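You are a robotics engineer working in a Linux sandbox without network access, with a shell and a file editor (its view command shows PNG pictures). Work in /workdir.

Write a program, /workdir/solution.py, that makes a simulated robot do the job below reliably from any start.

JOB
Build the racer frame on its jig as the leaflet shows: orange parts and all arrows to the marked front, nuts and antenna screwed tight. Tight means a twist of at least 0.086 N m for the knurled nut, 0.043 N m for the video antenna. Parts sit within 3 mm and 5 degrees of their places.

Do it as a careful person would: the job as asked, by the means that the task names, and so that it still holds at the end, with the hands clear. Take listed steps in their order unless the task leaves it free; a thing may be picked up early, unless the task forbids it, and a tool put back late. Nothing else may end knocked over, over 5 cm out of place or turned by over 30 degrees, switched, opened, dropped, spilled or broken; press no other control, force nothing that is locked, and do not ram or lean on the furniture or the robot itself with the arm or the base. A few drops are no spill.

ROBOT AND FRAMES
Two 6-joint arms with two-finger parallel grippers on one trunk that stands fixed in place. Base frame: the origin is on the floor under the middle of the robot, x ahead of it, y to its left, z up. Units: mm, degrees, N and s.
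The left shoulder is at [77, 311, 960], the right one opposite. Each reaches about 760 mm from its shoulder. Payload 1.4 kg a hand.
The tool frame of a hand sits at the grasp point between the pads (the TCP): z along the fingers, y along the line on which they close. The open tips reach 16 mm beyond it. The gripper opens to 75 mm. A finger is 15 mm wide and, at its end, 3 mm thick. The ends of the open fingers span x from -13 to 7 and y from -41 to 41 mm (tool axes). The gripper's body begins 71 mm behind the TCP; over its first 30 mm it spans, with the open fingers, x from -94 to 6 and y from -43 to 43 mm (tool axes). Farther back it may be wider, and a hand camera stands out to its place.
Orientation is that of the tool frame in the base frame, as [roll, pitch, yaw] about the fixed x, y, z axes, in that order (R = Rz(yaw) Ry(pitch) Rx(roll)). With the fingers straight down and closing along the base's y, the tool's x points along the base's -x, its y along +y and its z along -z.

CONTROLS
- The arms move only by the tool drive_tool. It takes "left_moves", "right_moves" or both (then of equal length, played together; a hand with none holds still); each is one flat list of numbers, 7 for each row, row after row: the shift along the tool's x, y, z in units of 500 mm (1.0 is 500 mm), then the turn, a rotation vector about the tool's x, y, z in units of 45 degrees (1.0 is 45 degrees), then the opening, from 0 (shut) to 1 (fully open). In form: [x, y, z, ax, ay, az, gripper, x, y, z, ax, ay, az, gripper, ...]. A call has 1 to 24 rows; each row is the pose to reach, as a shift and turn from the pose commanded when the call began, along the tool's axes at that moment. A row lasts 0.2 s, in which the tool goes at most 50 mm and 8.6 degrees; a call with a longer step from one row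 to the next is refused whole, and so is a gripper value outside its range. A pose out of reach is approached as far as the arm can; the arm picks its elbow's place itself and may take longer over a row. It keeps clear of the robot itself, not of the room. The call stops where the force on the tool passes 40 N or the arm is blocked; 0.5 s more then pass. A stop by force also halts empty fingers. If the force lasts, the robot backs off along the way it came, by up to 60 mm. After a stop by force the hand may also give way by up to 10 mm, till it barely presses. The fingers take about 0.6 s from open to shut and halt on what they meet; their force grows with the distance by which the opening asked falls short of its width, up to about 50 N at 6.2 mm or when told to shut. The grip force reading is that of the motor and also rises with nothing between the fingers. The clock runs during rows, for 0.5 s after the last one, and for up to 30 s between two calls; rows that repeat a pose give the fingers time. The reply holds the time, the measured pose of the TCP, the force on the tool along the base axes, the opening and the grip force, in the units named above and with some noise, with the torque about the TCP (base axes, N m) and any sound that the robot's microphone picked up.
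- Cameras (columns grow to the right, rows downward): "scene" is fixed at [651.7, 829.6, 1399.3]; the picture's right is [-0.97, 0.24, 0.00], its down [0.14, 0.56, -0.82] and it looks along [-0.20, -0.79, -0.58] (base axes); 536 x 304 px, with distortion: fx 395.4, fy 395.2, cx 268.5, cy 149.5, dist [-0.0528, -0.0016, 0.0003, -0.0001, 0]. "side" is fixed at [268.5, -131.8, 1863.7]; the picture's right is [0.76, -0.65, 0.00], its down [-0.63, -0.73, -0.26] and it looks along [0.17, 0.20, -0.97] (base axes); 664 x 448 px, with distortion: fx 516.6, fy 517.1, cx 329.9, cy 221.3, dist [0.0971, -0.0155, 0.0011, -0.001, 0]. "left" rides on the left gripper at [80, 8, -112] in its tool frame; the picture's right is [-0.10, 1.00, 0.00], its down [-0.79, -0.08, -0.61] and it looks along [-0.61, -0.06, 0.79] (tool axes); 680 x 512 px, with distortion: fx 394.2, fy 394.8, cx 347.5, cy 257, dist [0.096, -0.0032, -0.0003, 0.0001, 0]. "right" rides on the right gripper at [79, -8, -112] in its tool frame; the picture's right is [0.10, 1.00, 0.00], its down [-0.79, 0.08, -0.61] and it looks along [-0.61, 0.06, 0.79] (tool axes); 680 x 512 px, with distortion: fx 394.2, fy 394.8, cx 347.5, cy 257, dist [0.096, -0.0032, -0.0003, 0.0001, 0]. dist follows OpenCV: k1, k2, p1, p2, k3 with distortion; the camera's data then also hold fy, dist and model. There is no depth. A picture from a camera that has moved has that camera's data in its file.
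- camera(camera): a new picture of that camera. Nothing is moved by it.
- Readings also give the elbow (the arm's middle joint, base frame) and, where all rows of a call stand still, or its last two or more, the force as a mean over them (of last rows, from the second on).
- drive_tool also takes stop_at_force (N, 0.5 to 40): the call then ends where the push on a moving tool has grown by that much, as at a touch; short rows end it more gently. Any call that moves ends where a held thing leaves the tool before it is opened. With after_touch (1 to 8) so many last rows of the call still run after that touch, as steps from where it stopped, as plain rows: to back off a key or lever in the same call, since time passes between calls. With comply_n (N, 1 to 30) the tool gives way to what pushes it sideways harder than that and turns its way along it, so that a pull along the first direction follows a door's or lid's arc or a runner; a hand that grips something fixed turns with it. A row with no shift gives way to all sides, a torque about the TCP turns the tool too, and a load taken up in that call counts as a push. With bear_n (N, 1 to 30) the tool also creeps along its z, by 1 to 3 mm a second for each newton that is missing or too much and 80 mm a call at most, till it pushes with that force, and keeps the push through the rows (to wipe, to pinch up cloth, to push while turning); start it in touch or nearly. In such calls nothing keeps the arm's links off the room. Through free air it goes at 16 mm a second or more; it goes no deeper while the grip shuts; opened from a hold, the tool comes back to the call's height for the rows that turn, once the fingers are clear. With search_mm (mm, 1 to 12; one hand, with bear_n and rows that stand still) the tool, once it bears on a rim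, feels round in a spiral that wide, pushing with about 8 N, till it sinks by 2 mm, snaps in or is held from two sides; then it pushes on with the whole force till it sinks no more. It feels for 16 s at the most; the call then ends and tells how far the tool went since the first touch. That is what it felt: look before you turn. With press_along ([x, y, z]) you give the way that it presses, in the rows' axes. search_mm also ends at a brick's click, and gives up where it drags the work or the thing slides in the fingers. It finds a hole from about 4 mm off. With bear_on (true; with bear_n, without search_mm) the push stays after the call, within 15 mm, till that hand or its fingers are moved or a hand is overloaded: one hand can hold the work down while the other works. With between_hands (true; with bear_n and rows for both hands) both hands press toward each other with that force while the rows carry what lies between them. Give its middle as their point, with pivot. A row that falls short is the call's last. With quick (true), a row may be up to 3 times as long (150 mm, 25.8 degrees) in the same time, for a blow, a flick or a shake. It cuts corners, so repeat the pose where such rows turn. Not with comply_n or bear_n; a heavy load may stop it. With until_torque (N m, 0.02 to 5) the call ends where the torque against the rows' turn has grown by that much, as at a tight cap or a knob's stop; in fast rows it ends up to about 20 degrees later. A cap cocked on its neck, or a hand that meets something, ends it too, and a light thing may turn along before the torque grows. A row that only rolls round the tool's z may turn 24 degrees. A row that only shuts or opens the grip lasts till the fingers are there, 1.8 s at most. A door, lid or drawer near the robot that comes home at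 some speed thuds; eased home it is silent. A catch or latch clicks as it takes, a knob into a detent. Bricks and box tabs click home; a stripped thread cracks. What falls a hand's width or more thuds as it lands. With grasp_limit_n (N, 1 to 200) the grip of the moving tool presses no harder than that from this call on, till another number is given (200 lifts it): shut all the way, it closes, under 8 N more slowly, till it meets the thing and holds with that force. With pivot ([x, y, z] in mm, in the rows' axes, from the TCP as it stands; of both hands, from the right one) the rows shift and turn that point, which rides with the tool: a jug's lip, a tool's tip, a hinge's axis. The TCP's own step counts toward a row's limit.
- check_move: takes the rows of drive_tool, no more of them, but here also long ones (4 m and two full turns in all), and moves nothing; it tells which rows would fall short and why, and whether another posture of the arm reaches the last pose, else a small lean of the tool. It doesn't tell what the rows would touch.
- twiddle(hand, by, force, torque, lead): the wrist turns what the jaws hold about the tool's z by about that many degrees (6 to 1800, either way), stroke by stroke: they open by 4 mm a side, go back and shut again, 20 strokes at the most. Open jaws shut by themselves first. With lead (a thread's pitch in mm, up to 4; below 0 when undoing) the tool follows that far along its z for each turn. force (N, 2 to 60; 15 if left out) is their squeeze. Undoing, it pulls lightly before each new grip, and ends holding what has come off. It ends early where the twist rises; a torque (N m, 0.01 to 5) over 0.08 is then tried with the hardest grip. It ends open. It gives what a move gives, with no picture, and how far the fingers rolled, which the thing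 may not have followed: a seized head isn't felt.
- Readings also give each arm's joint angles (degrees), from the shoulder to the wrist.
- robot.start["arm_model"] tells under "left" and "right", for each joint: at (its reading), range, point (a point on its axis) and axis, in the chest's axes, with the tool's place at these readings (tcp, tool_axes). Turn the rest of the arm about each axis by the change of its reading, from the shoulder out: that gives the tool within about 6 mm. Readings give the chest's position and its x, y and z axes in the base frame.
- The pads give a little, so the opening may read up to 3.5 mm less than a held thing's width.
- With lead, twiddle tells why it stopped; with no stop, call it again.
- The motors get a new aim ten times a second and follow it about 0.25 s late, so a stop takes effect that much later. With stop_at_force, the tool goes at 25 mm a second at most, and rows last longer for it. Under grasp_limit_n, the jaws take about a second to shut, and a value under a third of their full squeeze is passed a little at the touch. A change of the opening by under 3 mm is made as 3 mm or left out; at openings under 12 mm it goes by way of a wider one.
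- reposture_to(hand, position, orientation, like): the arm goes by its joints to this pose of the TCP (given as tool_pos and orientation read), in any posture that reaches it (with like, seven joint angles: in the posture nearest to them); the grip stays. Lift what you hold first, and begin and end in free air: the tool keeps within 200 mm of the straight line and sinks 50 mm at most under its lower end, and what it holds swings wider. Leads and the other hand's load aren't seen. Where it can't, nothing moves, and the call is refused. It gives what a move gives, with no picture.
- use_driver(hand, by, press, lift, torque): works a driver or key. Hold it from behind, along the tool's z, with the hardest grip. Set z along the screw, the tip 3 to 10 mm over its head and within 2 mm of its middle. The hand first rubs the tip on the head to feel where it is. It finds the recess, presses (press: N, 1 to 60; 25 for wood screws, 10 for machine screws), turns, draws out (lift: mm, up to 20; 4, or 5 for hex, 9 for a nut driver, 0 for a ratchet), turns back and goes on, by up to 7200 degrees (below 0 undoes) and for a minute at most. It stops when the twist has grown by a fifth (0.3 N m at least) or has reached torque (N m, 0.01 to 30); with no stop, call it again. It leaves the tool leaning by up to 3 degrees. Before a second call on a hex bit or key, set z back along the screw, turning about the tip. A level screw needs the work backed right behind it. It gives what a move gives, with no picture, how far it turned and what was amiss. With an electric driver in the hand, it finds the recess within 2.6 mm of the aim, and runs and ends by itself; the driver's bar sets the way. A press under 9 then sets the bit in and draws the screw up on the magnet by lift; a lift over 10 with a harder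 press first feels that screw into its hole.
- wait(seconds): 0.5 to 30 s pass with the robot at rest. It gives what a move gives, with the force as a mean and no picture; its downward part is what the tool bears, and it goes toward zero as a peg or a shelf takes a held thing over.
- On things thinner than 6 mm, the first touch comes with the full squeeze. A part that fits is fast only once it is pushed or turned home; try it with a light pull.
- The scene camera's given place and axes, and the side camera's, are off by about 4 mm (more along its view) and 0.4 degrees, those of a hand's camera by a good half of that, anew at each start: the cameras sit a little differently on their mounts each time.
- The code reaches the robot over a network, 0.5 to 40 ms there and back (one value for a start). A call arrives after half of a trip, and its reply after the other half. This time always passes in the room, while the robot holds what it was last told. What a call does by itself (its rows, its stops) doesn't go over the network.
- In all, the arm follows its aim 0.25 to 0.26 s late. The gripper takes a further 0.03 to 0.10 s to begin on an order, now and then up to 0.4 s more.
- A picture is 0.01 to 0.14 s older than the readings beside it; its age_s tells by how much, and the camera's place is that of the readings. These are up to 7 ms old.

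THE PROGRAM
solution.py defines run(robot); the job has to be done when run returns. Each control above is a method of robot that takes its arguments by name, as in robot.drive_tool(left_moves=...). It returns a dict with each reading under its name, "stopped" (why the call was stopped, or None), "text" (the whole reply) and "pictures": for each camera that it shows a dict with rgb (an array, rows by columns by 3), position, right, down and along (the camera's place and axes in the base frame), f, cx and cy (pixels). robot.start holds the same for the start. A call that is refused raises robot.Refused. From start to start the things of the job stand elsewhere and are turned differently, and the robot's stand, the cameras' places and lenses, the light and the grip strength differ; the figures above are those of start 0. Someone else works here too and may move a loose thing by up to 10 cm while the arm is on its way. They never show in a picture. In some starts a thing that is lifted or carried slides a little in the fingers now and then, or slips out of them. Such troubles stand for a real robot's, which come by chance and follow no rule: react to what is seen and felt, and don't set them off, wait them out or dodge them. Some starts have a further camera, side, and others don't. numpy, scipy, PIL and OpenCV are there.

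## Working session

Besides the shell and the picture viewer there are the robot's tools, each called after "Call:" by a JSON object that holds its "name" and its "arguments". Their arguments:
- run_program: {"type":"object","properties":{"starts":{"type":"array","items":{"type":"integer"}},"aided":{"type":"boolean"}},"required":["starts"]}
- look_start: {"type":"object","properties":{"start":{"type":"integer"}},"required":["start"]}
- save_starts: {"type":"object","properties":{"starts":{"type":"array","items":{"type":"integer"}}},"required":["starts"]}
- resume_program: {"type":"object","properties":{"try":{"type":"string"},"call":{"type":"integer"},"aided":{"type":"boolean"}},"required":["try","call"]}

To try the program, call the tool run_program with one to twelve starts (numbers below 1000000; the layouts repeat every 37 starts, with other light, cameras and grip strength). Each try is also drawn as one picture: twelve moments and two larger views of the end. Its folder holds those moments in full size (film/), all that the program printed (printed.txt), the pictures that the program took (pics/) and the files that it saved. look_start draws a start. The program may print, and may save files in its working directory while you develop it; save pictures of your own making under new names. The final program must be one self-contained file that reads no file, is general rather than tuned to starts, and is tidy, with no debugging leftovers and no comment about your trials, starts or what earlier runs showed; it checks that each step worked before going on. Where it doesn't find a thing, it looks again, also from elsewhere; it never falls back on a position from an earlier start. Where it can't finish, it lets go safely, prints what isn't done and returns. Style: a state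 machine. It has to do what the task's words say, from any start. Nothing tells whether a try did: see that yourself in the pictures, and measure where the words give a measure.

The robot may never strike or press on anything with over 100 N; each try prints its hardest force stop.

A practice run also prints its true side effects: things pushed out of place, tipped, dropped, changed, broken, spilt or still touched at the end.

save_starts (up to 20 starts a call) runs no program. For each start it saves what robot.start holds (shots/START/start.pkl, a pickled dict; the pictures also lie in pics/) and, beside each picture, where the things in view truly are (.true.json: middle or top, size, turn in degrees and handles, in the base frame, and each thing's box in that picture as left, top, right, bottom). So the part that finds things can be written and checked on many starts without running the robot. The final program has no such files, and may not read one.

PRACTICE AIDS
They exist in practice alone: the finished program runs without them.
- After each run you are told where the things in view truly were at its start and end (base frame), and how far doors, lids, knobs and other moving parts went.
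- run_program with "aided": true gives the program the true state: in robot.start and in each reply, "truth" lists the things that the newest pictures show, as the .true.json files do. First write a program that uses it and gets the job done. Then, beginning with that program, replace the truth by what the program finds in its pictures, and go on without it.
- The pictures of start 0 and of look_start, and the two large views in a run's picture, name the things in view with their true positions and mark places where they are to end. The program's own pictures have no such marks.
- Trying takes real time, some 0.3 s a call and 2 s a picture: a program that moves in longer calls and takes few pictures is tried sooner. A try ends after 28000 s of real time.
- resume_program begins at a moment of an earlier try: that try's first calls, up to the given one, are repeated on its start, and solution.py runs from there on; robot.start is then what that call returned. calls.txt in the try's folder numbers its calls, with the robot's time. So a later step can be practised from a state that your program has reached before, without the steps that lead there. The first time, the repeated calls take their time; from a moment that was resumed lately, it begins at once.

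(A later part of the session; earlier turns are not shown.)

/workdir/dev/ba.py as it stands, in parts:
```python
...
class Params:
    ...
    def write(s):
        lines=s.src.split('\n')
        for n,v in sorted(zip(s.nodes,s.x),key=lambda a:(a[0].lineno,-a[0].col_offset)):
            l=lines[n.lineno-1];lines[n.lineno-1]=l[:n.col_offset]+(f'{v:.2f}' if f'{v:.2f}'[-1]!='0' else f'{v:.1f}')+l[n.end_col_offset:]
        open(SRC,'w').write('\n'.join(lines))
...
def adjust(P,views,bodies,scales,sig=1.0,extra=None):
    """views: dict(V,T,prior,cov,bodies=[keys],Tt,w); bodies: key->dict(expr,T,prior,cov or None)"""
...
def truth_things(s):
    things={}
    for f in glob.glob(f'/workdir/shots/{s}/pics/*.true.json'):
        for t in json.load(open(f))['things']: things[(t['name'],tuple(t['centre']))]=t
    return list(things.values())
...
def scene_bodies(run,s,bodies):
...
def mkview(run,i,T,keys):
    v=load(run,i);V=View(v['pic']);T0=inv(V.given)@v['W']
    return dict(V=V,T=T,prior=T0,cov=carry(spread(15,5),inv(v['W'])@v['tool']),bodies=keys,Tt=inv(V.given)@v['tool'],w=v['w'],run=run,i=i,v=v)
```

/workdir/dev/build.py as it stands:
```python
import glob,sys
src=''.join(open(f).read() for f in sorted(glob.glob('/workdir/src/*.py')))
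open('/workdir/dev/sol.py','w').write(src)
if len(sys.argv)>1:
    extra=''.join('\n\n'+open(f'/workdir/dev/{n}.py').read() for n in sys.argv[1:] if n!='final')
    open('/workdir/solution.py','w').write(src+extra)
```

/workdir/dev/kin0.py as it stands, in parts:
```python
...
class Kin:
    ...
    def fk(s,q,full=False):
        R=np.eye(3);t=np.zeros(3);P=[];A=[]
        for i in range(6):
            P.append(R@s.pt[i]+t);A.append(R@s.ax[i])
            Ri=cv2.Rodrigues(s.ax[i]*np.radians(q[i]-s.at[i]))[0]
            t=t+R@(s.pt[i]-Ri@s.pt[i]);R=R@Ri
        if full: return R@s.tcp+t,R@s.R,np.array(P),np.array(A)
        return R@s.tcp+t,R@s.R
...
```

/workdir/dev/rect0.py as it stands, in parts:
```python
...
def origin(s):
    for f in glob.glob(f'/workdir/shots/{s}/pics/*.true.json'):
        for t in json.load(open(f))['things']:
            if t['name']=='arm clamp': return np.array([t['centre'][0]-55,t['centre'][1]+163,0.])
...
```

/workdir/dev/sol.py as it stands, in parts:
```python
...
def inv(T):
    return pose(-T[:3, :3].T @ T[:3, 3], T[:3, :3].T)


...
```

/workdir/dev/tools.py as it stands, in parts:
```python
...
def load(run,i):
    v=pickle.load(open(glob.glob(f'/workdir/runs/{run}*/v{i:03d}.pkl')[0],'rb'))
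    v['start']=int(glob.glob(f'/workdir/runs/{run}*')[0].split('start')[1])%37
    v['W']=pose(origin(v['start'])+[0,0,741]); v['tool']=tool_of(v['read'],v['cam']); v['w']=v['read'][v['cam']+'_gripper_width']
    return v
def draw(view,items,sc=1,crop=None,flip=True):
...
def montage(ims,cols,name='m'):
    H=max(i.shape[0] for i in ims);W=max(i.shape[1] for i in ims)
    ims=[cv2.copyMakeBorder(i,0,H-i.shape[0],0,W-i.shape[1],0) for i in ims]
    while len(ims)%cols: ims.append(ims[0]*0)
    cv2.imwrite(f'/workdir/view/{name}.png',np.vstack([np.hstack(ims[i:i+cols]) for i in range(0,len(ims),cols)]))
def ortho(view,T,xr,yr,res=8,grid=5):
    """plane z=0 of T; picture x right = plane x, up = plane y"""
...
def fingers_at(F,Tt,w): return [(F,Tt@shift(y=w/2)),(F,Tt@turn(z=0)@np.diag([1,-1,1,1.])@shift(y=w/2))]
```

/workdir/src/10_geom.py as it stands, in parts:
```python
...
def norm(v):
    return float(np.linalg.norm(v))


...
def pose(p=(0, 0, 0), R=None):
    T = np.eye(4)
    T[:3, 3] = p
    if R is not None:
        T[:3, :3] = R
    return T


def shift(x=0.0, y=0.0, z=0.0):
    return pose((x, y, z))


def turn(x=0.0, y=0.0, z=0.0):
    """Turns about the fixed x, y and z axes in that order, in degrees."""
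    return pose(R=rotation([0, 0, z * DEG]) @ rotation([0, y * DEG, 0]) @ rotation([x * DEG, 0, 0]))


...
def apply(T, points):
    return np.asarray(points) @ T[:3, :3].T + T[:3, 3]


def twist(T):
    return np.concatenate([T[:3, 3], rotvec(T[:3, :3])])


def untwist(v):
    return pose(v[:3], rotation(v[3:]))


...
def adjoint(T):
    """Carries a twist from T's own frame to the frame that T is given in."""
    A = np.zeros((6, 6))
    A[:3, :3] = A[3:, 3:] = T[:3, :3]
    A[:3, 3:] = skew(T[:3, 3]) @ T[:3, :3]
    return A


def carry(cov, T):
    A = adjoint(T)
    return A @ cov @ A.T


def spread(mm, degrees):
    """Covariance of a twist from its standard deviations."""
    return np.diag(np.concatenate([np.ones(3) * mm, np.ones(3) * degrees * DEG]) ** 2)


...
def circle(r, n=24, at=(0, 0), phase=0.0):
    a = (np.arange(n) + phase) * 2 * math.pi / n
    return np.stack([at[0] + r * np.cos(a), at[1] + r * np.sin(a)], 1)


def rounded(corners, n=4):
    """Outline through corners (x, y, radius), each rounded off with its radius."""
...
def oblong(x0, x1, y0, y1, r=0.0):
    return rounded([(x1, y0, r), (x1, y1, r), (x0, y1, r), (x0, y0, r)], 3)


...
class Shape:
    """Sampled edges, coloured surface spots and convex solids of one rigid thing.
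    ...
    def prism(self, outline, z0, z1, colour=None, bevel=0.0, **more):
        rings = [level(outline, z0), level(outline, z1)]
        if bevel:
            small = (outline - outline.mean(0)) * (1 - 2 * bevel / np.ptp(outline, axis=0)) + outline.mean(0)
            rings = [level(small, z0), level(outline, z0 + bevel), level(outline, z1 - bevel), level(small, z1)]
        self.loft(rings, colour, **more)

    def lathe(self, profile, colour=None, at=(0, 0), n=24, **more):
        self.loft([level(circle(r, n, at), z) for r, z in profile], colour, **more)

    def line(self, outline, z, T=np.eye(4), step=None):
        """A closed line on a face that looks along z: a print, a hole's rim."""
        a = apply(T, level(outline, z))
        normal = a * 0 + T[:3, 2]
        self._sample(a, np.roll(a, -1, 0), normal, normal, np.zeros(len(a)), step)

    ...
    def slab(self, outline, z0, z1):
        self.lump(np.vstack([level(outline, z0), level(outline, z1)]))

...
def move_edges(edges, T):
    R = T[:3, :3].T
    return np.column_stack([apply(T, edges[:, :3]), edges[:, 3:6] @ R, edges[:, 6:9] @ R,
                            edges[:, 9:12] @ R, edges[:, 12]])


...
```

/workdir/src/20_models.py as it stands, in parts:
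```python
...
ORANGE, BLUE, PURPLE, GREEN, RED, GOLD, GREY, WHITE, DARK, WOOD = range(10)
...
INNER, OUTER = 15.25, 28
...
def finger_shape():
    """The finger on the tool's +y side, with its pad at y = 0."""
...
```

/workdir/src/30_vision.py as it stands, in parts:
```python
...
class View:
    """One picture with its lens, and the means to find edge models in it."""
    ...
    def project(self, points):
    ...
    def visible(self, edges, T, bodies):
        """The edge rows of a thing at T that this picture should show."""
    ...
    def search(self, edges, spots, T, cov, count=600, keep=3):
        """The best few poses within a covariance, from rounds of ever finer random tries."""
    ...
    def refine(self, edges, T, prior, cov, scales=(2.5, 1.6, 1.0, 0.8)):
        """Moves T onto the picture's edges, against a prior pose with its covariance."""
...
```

View /workdir/view/m.png

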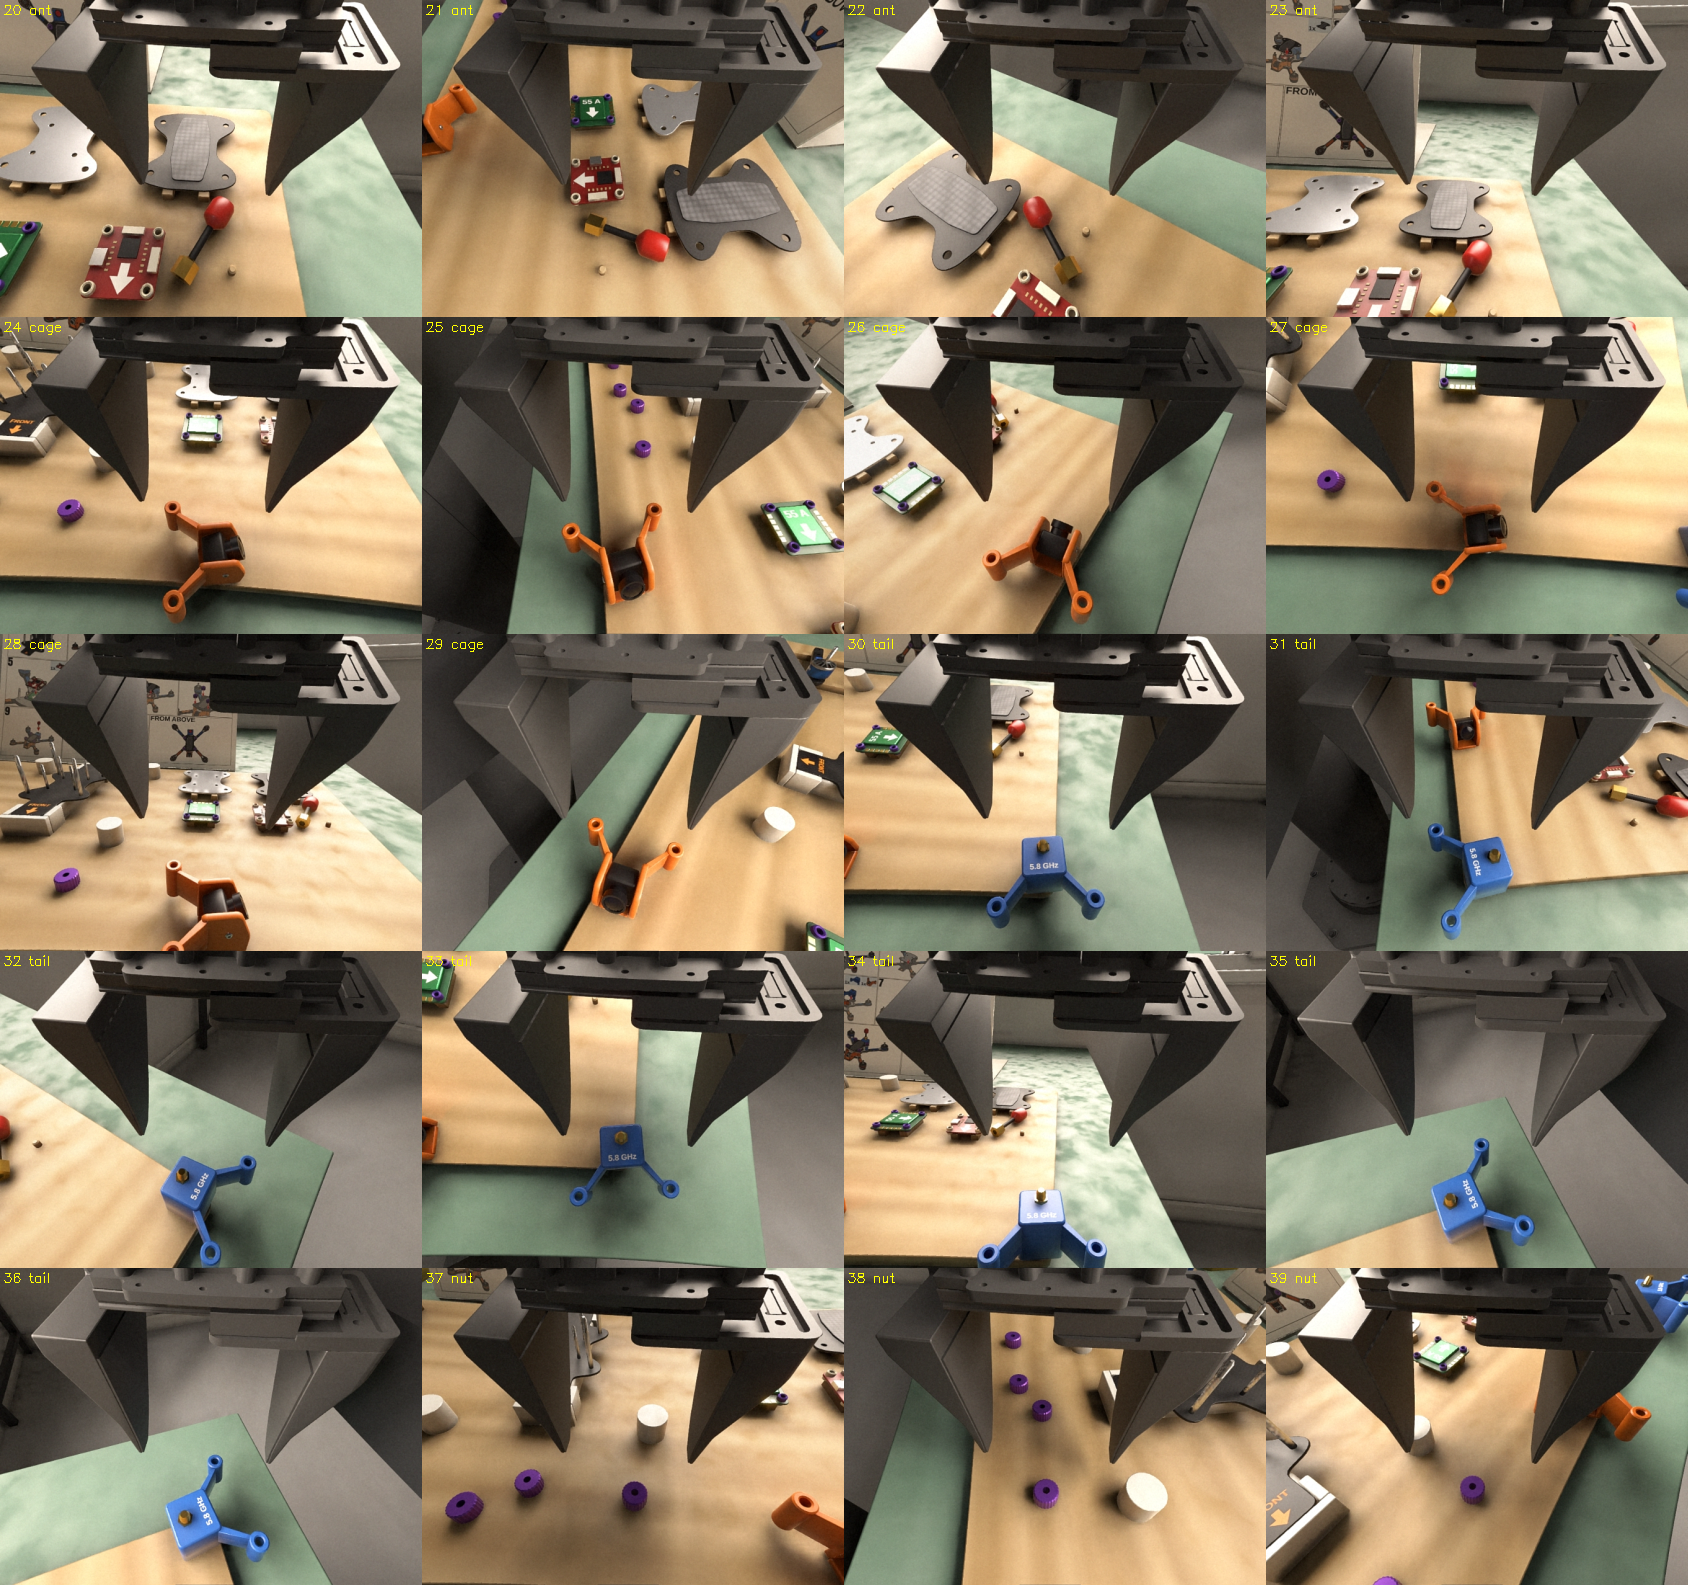

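```bash
cd /workdir; cat > dev/t5.py <<'E'
from ba import *
from kin0 import Kin
poses=pickle.load(open('dev/poses.pkl','rb'))
def feats(K,q):
    p,R,P,A=K.fk(q,True)
    J=np.vstack([R.T@np.cross(A,p-P).T,R.T@A.T])
    coms=[((P[1]+P[2])/2,1.2,1),((P[2]+P[3])/2,1.0,2),((P[3]+P[4])/2,.4,3),(P[5],.4,4),(p+R@[-40,0,-90],.7,5)]
    tau=np.array([sum(np.cross(c-P[i],[0,0,-9.81*m])@A[i] for c,m,k in coms if k>=i)/1000 for i in range(6)])
    return J,tau
run='006';h='right';K=Kin(pickle.load(open("shots/21/start.pkl",'rb')),h)
def row(v):
    G=View(v['pic']).given;M=inv(v['tool'])@G;q=np.array(v['read'][h+'_joint angles'])[K.idx];J,tau=feats(K,q)
    return np.hstack([J*DEG*2,J*tau*DEG*.5,adjoint(M)@np.sqrt(spread(2.5,.25)),adjoint(inv(v['tool'])@shift(60,-300,920))@np.sqrt(spread(1,.3))]),G,M
W=np.array([1,1,1,1/DEG/.3,1/DEG/.3,1/DEG/.3])/.4
ids=[i for r,i in poses if r==run and load(r,i)['cam']==h];X=[];Y=[]
for i in ids:
    v=load(run,i);x,G,M=row(v);X.append(x*W[:,None]);Y.append(twist(inv(G@inv(M))@v['W']@inv(poses[run,i])@inv(M))*W)
X=np.array(X);Y=np.array(Y);w=np.ones(len(X))
for it in range(20):
    A=(X*w[:,None,None]).reshape(-1,X.shape[-1]);th=np.linalg.solve(A.T@A+np.eye(A.shape[1]),A.T@(Y*w[:,None]).ravel());r=Y-X@th;w=1/np.sqrt(1+(r**2).mean(1)/4)
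for i,e in zip(ids,r/W): print(i,e*[1,1,1,57,57,57])
bodies={};keys=scene_bodies(run,21,bodies);S={b['expr']:eval(b['expr']) for b in bodies.values()};F=finger_shape()
for i in list(range(20,42)):
    v=load(run,i);x,G,M=row(v);T=inv(inv(v['W'])@G@inv(M)@untwist(x@th)@M)
    V=View(v['pic']);V.fingers=fingers_at(F,inv(M),v['w'])
    occ=[(S[bodies[k]['expr']],T@bodies[k]['T']) for k in keys]
    E=np.vstack([move_edges(V.visible(s.edges,t,occ),inv(T)@t) for s,t in occ]);cov=carry(spread(1.,.25),inv(v['W'])@v['tool'])
    if len(E)>30:
        T1=V.search(E,np.zeros((0,7)),T,cov)[0];f=V.refine(E,T1,T,cov);print(i,f.share,f.count,twist(f.T@inv(T))*[1,1,1,57,57,57]);T=f.T
    poses[run,i]=T
pickle.dump(poses,open('dev/poses2.pkl','wb'))
for t in truth_things(21):
    if t['name'] in('camera cage','tail mount','video antenna'): print(t, np.array(t['centre'])-origin(21)-[0,0,741])
E
python3 dev/t5.py
```

```text
2 [ 1.17  1.6   0.16  0.12  0.12 -0.13]
3 [-0.55 -0.55 -0.2   0.12  0.02  0.1 ]
4 [ 0.06 -0.08 -0.1   0.03  0.04  0.11]
5 [ 0.4  -0.04  0.34  0.07 -0.04 -0.19]
6 [-0.14  0.25 -0.18  0.07  0.05  0.04]
7 [-0.43  0.05 -0.06 -0.02  0.   -0.03]
8 [ 0.01 -0.09  0.08 -0.07  0.06  0.1 ]
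9 [ 0.26  0.11  0.18  0.03  0.14 -0.18]
10 [-0.66 -0.55 -0.16 -0.18 -0.07  0.03]
11 [-0.22 -0.16 -0.09 -0.04 -0.04 -0.  ]
12 [-10.28   2.3  -11.68  -0.84  -2.57   0.14]
13 [-0.03  1.14 -0.29  0.13  0.04  0.09]
14 [ 0.4  -0.62  0.26 -0.06 -0.05 -0.16]
15 [-0.38 -0.41 -0.26  0.04  0.09  0.1 ]
16 [ 0.26 -0.16 -0.18 -0.13 -0.22 -0.03]
17 [ 0.5   0.3   0.13 -0.02 -0.01  0.16]
18 [ 0.57 -0.19  0.29 -0.1  -0.14 -0.21]
19 [ 0.11 -0.81 -0.21  0.1  -0.11  0.15]
20 [-0.02  0.74  0.15 -0.08  0.01 -0.1 ]
21 [ 0.03  0.28  0.15 -0.02 -0.03  0.15]
22 [ 0.04  0.24  0.22 -0.    0.09 -0.13]
23 [-0.48 -0.39 -0.09  0.06 -0.04  0.06]
20 0.7918008017490448 900 [-0.76  0.11  0.04  0.05 -0.03  0.02]
21 0.7937283007660737 900 [-0.43 -0.16  0.   -0.04  0.07 -0.14]
22 0.7930486532653638 717 [-0.19 -0.02  0.1  -0.06 -0.03  0.06]
23 0.8325815654341667 900 [ 0.04 -0.45 -0.11  0.03  0.13 -0.01]
24 0.7121994729174503 900 [-0.98 -0.41 -0.36 -0.1   0.06  0.03]
25 0.7664251903064256 900 [-0.68 -0.19 -0.49 -0.03  0.21 -0.1 ]
26 0.7769004941454047 866 [-0.4   0.36 -0.02  0.06  0.06  0.15]
27 0.6168137603323955 413 [-0.05 -1.85 -1.39 -0.01  0.01 -0.17]
28 0.7856204764913761 900 [-0.85 -1.03 -0.1  -0.13  0.03  0.05]
29 0.8629098215628734 443 [ 0.04 -0.44 -0.41  0.01  0.07 -0.1 ]
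30 0.8029837898159483 776 [-0.41 -0.63  0.24 -0.05  0.02 -0.1 ]
31 0.7495388996811374 474 [-0.39 -1.06 -0.02 -0.08  0.03 -0.11]
32 0.8573160144762737 42 [-0.04  0.09  0.02 -0.02 -0.11  0.14]
33 0.7410555814922003 56 [-0.66 -1.59 -0.31 -0.05 -0.06 -0.05]
34 0.7913232624531926 900 [-0.38 -0.92 -0.08 -0.05 -0.1   0.05]
37 0.8458116023657719 900 [-0.49 -0.66 -0.5  -0.11 -0.    0.02]
38 0.8617044472084551 678 [ 0.43 -0.46 -0.76 -0.1   0.07 -0.1 ]
39 0.8052517997558026 900 [-0.26  0.76  0.26 -0.16 -0.02  0.19]
40 0.8413779033368523 420 [ 0.85 -2.05 -0.96  0.15  0.13 -0.21]
41 0.7585509254606738 900 [-0.83  0.15 -0.45 -0.15  0.12  0.14]
{'name': 'camera cage', 'centre': [271.0, -149.0, 756.0], 'size': [67.0, 50.0, 31.0], 'yaw': 9.0, 'tilt': 0, 'foot_top_z': [741.0, 772.0]} [-167. -174.   15.]
{'name': 'tail mount', 'centre': [262.0, -308.0, 760.0], 'size': [67.0, 47.0, 39.0], 'yaw': -83.0, 'tilt': 0, 'foot_top_z': [741.0, 780.0]} [-176. -333.   19.]
{'name': 'video antenna', 'centre': [420.0, -257.0, 749.0], 'size': [17.0, 17.0, 54.0], 'yaw': 152.0, 'tilt': 87, 'foot_top_z': [739.0, 759.0]} [ -18. -282.    8.]
```

```bash
cd /workdir; cat > dev/t6.py <<'E'
from ba import *
poses=pickle.load(open('dev/poses2.pkl','rb'))
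def crops(ids,c,r,sc):
    ims=[]
    for i in ids:
        v=load('006',i);V=View(v['pic']);u=V.project(apply(poses['006',i],c));x0,y0=(int(np.clip(a-r,0,m-2*r)) for a,m in zip(u,(680,512)))
        im=V.rgb[y0:y0+2*r,x0:x0+2*r,::-1][::-1,::-1];im=(255*(im/255.)**.7).astype(np.uint8)
        ims.append(cv2.resize(im,None,fx=sc,fy=sc,interpolation=cv2.INTER_CUBIC))
    return ims
montage(crops([24,25,26,27,28,29],[-167,-174,15],95,2.3)+crops([30,31,32,33,34,36],[-176,-333,19],95,2.3),4)
E
python3 dev/t6.py
```

```text
(no output)
```

View /workdir/view/m.png

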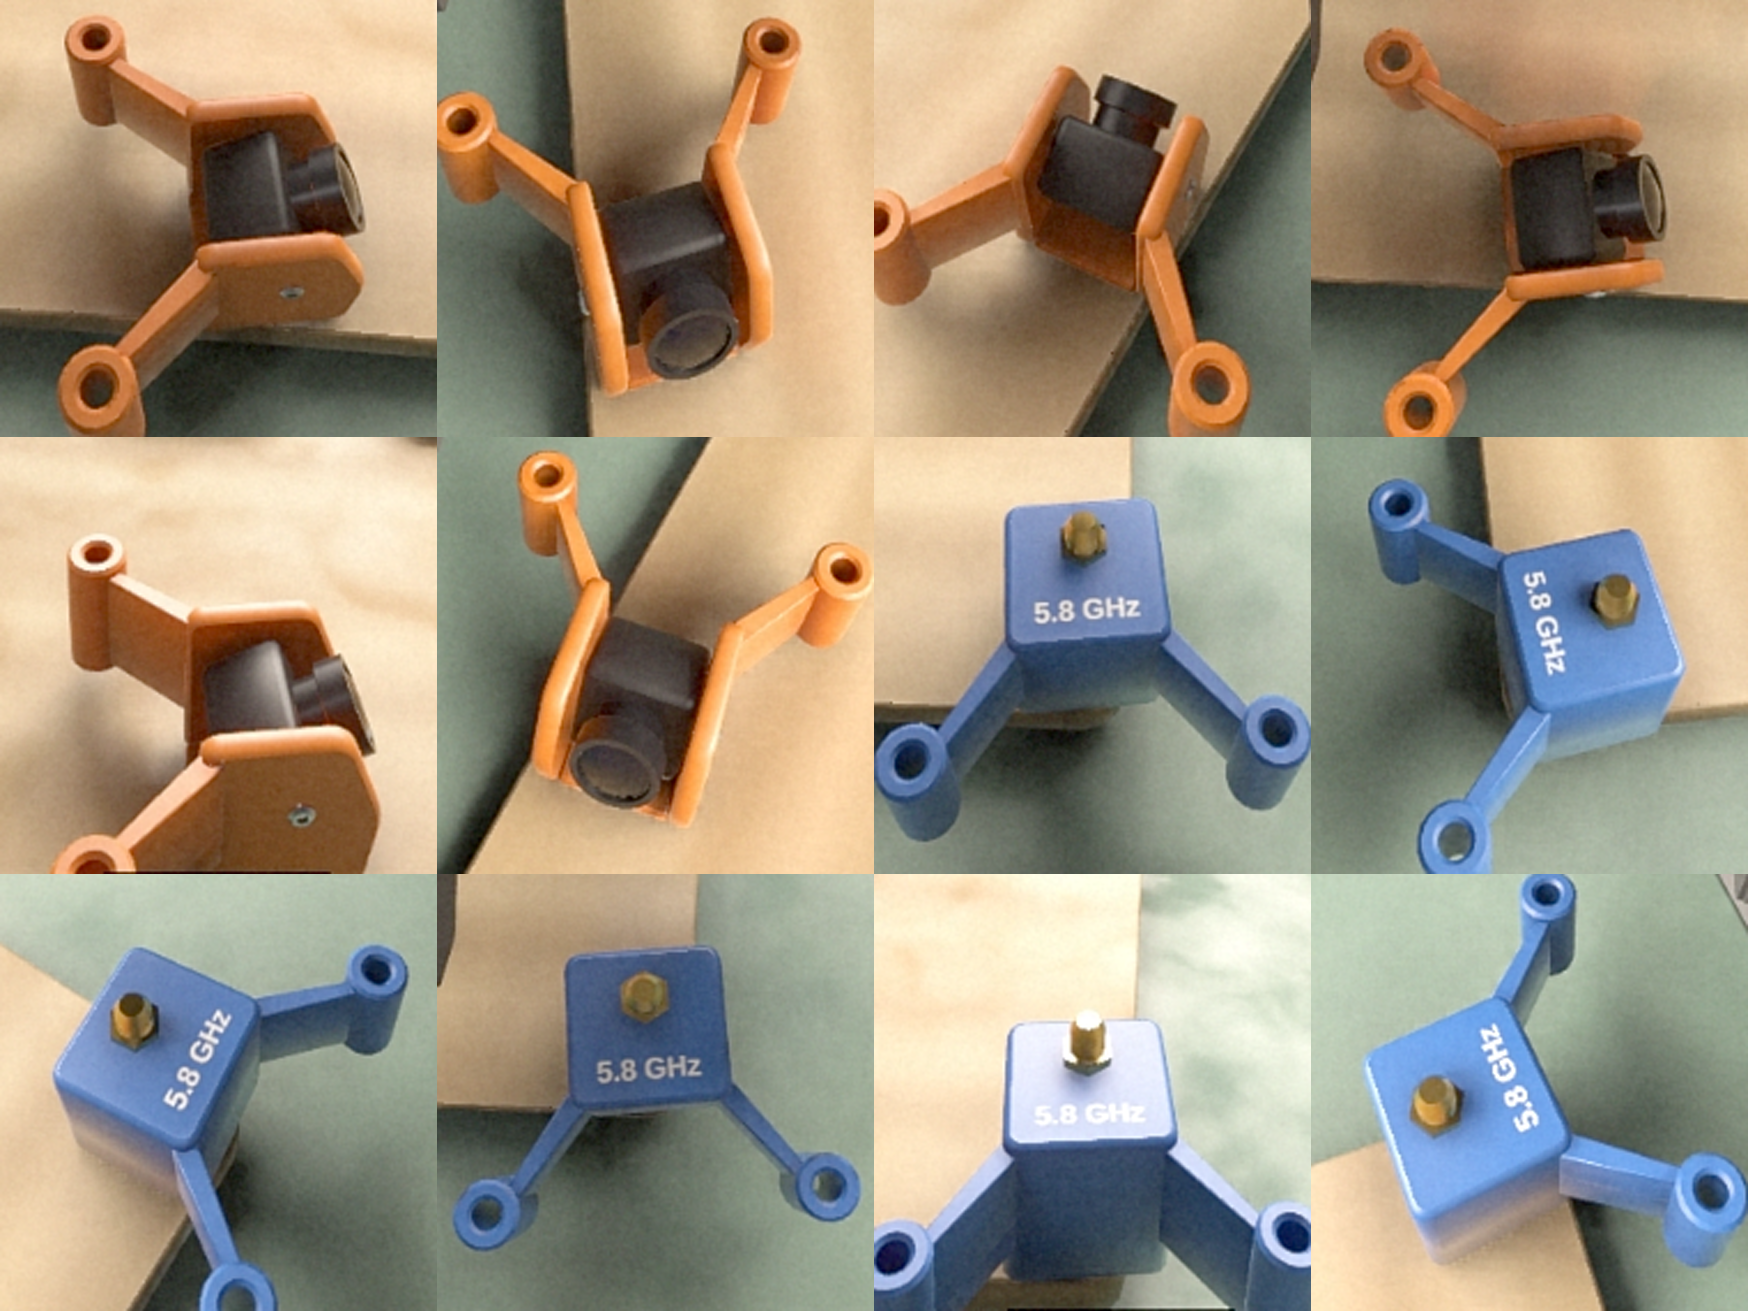

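```bash
cd /workdir; cat > dev/t6.py <<'E'
from ba import *
poses=pickle.load(open('dev/poses2.pkl','rb'));bodies={}
C=pose([-167,-174,0])@turn(z=99)@shift(19.7);Tl=pose([-176,-333,0])@turn(z=7)@shift(-18.2)
def o(i,T,xr,yr): return ortho(View(load('006',i)['pic']),poses['006',i]@T,xr,yr,7)
side=turn(x=90)
ims=[o(27,C@shift(z=31),(-50,12),(-36,36)),o(28,C@shift(y=-13)@side,(-50,12),(-10,45)),o(24,C@shift(y=-13)@side,(-50,12),(-10,45)),o(28,C@shift(y=28)@side,(-50,12),(-10,45)),
 o(33,Tl@shift(z=31),(-12,50),(-36,36)),o(34,Tl@shift(x=15)@turn(z=-90)@side,(-31,31),(-10,45)),o(34,Tl@shift(x=32)@turn(z=-90)@side,(-31,31),(-10,45)),o(31,Tl@shift(y=-28)@side,(-12,50),(-10,45))]
montage(ims,4)
E
python3 dev/t6.py
```

```text
(no output)
```

View /workdir/view/m.png

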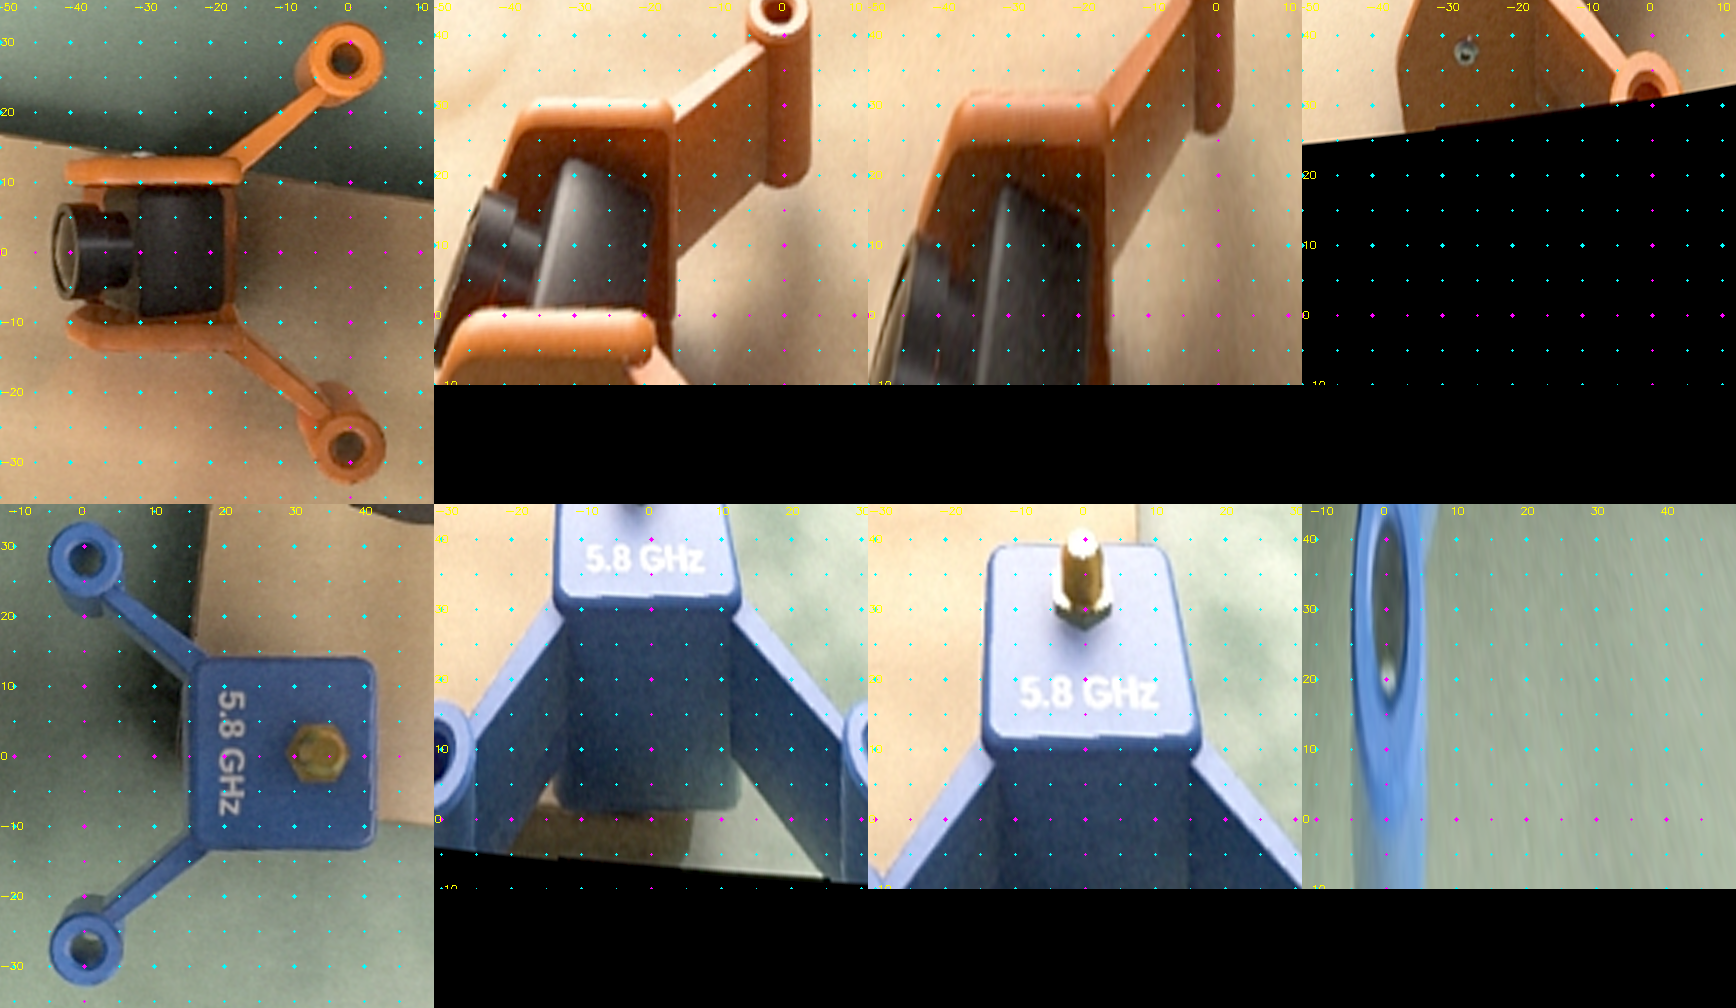

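```bash
cd /workdir; cat >> src/20_models.py <<'E'


def sleeved_mount(colour, way):
    """Two sleeves on the y axis, with wings that run along x (way: 1 or -1) to a body."""
    s = Shape(1.5)
    r, low, top, wing_low, wing_top, half = 5.2, 7.0, 31.0, 7.5, 30.0, 1.5
    for side in (1, -1):
        sleeve, root = np.array([0, side * OUTER]), np.array([way * 17.0, side * 11.5])
        s.lathe([(r, low), (r, top - 0.6), (r - 0.6, top)], colour, sleeve, 20)
        s.line(circle(2.6, 12, sleeve), top)
        along = root - sleeve
        T = pose((*sleeve, 0)) @ turn(z=math.degrees(math.atan2(along[1], along[0])))
        s.prism(oblong(r - 1, norm(along), -half, half), wing_low, wing_top, colour, T=T)
    return s


def cage_shape():
    s = sleeved_mount(ORANGE, -1)
    cheek = rounded([(-15.8, 0, 1), (-15.8, 30.8, 2), (-37.5, 30.8, 3), (-44.0, 17.0, 3), (-44.0, 0, 1)], 2)
    inside, outside = 10.0, 13.5
    for z0, z1 in ((inside, outside), (-outside, -inside)):
        s.prism(cheek, z0, z1, ORANGE, T=turn(x=90))
    camera = shift(-28.0, 0, 16.0) @ turn(y=-65.0)
    s.prism(oblong(-9.5, 9.5, -1, 1) * [1, 9.3], -6.0, 6.5, GREY, T=camera)
    s.lathe([(7.0, 12.0), (7.0, 16.5)], GREY, n=16, T=camera)
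    s.lathe([(5.5, 6.5), (5.5, 12.0)], n=16, T=camera)
    s.slab(oblong(-43, -16, -10, 10), 0, 2)
    return s


def tail_shape():
    s = sleeved_mount(BLUE, 1)
    half, top, stud = 13.5, 31.0, (33.0, 0)
    s.prism(oblong(15.0, 41.8, -half, half, 2.2), 0, top, BLUE)
    s.prism(circle(4.6, 6, stud), top, 32.5, GOLD)
    s.lathe([(3.0, 32.5), (3.0, 37.5), (2.0, 39.0)], GOLD, stud, 12)
    return s


def antenna_shape():
    s = Shape(1.2)
    foot, neck, cap = 10.0, 35.0, 8.3
    s.lathe([(6.3, 0), (6.3, foot)], GOLD, n=16)
    s.lathe([(2.6, foot), (2.6, neck)], GREY, n=12)
    s.lathe([(4.0, neck), (7.2, 37.5), (cap, 41.0), (cap, 49.0), (7.2, 52.0), (4.0, 54.0)], RED)
    return s
E
python3 dev/build.py; cat > dev/t7.py <<'E'
from ba import *
poses=pickle.load(open('dev/poses2.pkl','rb'));bodies={};keys=scene_bodies('006',21,bodies)
A=pose([-18,-282,8])@turn(z=152)@turn(y=-87)@shift(z=-27)
for a in range(0,360,10):
    A=pose([-18,-282,7.5])@turn(z=a)@turn(y=87)@shift(z=-27);v=load('006',21);V=View(v['pic']);s=antenna_shape()
    u=V.project(apply(poses['006',21]@A,[0,0,45])).astype(int);c=V.rgb[u[1],u[0]].astype(int)
    if c[0]>2*c[1]: print(a,c)
E
python3 dev/t7.py
cat > dev/t6.py <<'E'
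from ba import *
poses=pickle.load(open('dev/poses2.pkl','rb'));bodies={}
def o(i,T,xr,yr): return ortho(View(load('006',i)['pic']),poses['006',i]@T,xr,yr,7)
A=pose([-18,-282,7.5])@turn(z=-28)
ims=[o(i,A,(-35,35),(-15,15)) for i in (20,21,22,23)]
montage(ims,2)
E
python3 dev/t6.py
```

```text
0 [172  59  36]
310 [148  42  26]
320 [195  48  34]
330 [214  50  39]
340 [220  54  42]
350 [216  45  31]
```

View /workdir/view/m.png

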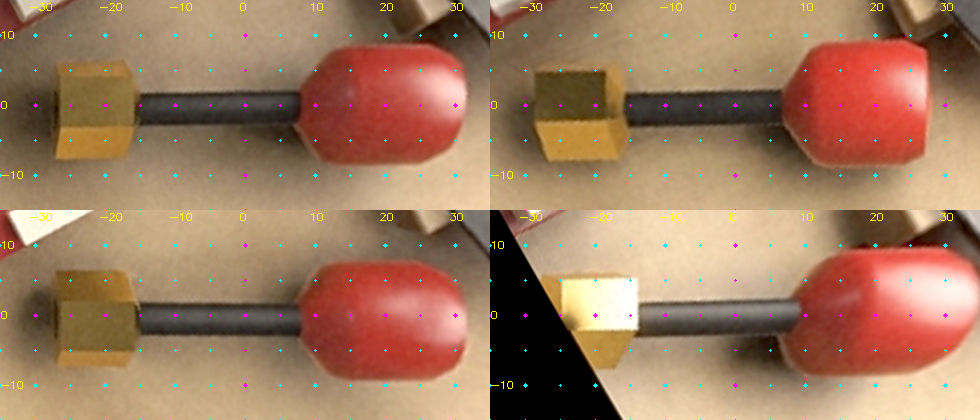

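```bash
cd /workdir; python3 - <<'E'
s=open('src/20_models.py').read()
i=s.index('def antenna_shape')
s=s[:i]+'''def antenna_shape():
    s = Shape(1.2)
    foot, neck, stem, cap = 10.0, 35.0, 2.3, 8.4
    s.prism(circle(6.93, 6), 0, foot, GOLD)
    s.lathe([(stem, foot), (stem, neck)], GREY, n=12)
    s.lathe([(3.0, neck), (cap, 39.5), (cap, 51.0), (6.0, 54.0)], RED)
    return s
'''
open('src/20_models.py','w').write(s)
E
python3 dev/build.py; cat > dev/t7.py <<'E'
from ba import *
poses=pickle.load(open('dev/poses2.pkl','rb'));bodies={};keys=scene_bodies('006',21,bodies)
A=pose([-18,-282,7.5])@turn(z=-28)@turn(y=87)@shift(z=-27)@turn(z=30)
bodies['ant']=dict(expr='antenna_shape()',T=A,prior=A,cov=spread(1,np.array([2,2,10])));keys.append('ant')
views=[]
for i in range(20,42):
    v=mkview('006',i,poses['006',i],keys);v['prior']=v['T'];v['cov']=carry(spread(.3,.08),inv(v['v']['W'])@v['v']['tool']);views.append(v)
P=Params('sleeved_mount cage_shape tail_shape antenna_shape'.split())
t=time.time();adjust(P,views,bodies,(4,4,3,3,2.5,2,2,1.5,1.5,1.2,1,1,1,1));print(time.time()-t);P.write()
for v in views: poses[v['run'],v['i']]=v['T']
pickle.dump(poses,open('/workdir/dev/poses2.pkl','wb'))
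def g(i,c,r=85):
    v=views[i-20];u=v['V'].project(apply(v['T'],c));x0,y0=(int(np.clip(a-r,0,m-2*r)) for a,m in zip(u,(680,512)))
    return draw(v['V'],v['drawn'],2.5,(x0,y0,x0+2*r,y0+2*r))
montage([g(i,[-167,-174,15]) for i in (24,25,26,28,29)]+[g(i,[-176,-333,19]) for i in (30,31,32,34,36)]+[g(i,[-18,-282,8]) for i in (20,21)],4)
E
python3 dev/t7.py; tail -42 src/20_models.py
```

```text
board_shape(): n 2546 good 0.88 rms 0.39; clamp_shape(): n 2185 good 0.79 rms 0.39; speed_shape(): n 4918 good 0.77 rms 0.49; flight_shape(): n 3538 good 0.77 rms 0.44; top_shape(): n 3647 good 0.82 rms 0.43; antenna_shape(): n 1636 good 0.86 rms 0.38; cage_shape(): n 4051 good 0.75 rms 0.44; base_shape(): n 2081 good 0.83 rms 0.44; nut_shape(): n 1565 good 0.96 rms 0.26; tail_shape(): n 2394 good 0.79 rms 0.45; motor_shape(1): n 165 good 0.75 rms 0.52; 
25.330946683883667
    s = Shape(1.5)
    r, low, top, wing_low, wing_top, half = 5.34, 7.13, 30.67, 8.63, 28.34, 1.72
    for side in (1, -1):
        sleeve, root = np.array([0, side * OUTER]), np.array([way * 17.41, side * 11.65])
        s.lathe([(r, low), (r, top - 0.86), (r - 0.7, top)], colour, sleeve, 20)
        s.line(circle(2.96, 12, sleeve), top)
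        along = root - sleeve
        T = pose((*sleeve, 0)) @ turn(z=math.degrees(math.atan2(along[1], along[0])))
        s.prism(oblong(r - 1, norm(along), -half, half), wing_low, wing_top, colour, T=T)
    return s


def cage_shape():
    s = sleeved_mount(ORANGE, -1)
    cheek = rounded([(-15.49, 0, 1), (-15.65, 30.05, 2), (-36.56, 29.94, 3), (-42.09, 15.56, 3), (-40.53, 0, 1)], 2)
    inside, outside = 10.24, 13.89
    for z0, z1 in ((inside, outside), (-outside, -inside)):
        s.prism(cheek, z0, z1, ORANGE, T=turn(x=90))
    camera = shift(-26.87, 0, 15.29) @ turn(y=-66.83)
    s.prism(oblong(-9.06, 8.37, -1, 1) * [1, 9.5], -6.57, 7.17, GREY, T=camera)
    s.lathe([(7.34, 11.67), (7.47, 16.32)], GREY, n=16, T=camera)
    s.lathe([(5.8, 6.5), (6.0, 11.09)], n=16, T=camera)
    s.slab(oblong(-43, -16, -10, 10), 0, 2)
    return s


def tail_shape():
    s = sleeved_mount(BLUE, 1)
    half, top, stud = 13.79, 30.29, (32.93, 0)
    s.prism(oblong(15.99, 41.62, -half, half, 2.64), 0, top, BLUE)
    s.prism(circle(4.62, 6, stud), top, 31.63, GOLD)
    s.lathe([(3.21, 32.58), (3.14, 36.15), (2.11, 38.52)], GOLD, stud, 12)
    return s


def antenna_shape():
    s = Shape(1.2)
    foot, neck, stem, cap = 10.07, 33.94, 2.38, 8.28
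    s.prism(circle(6.92, 6), 0, foot, GOLD)
    s.lathe([(stem, foot), (stem, neck)], GREY, n=12)
    s.lathe([(2.68, neck), (cap, 39.55), (cap, 51.06), (6.78, 54.03)], RED)
    return s
```

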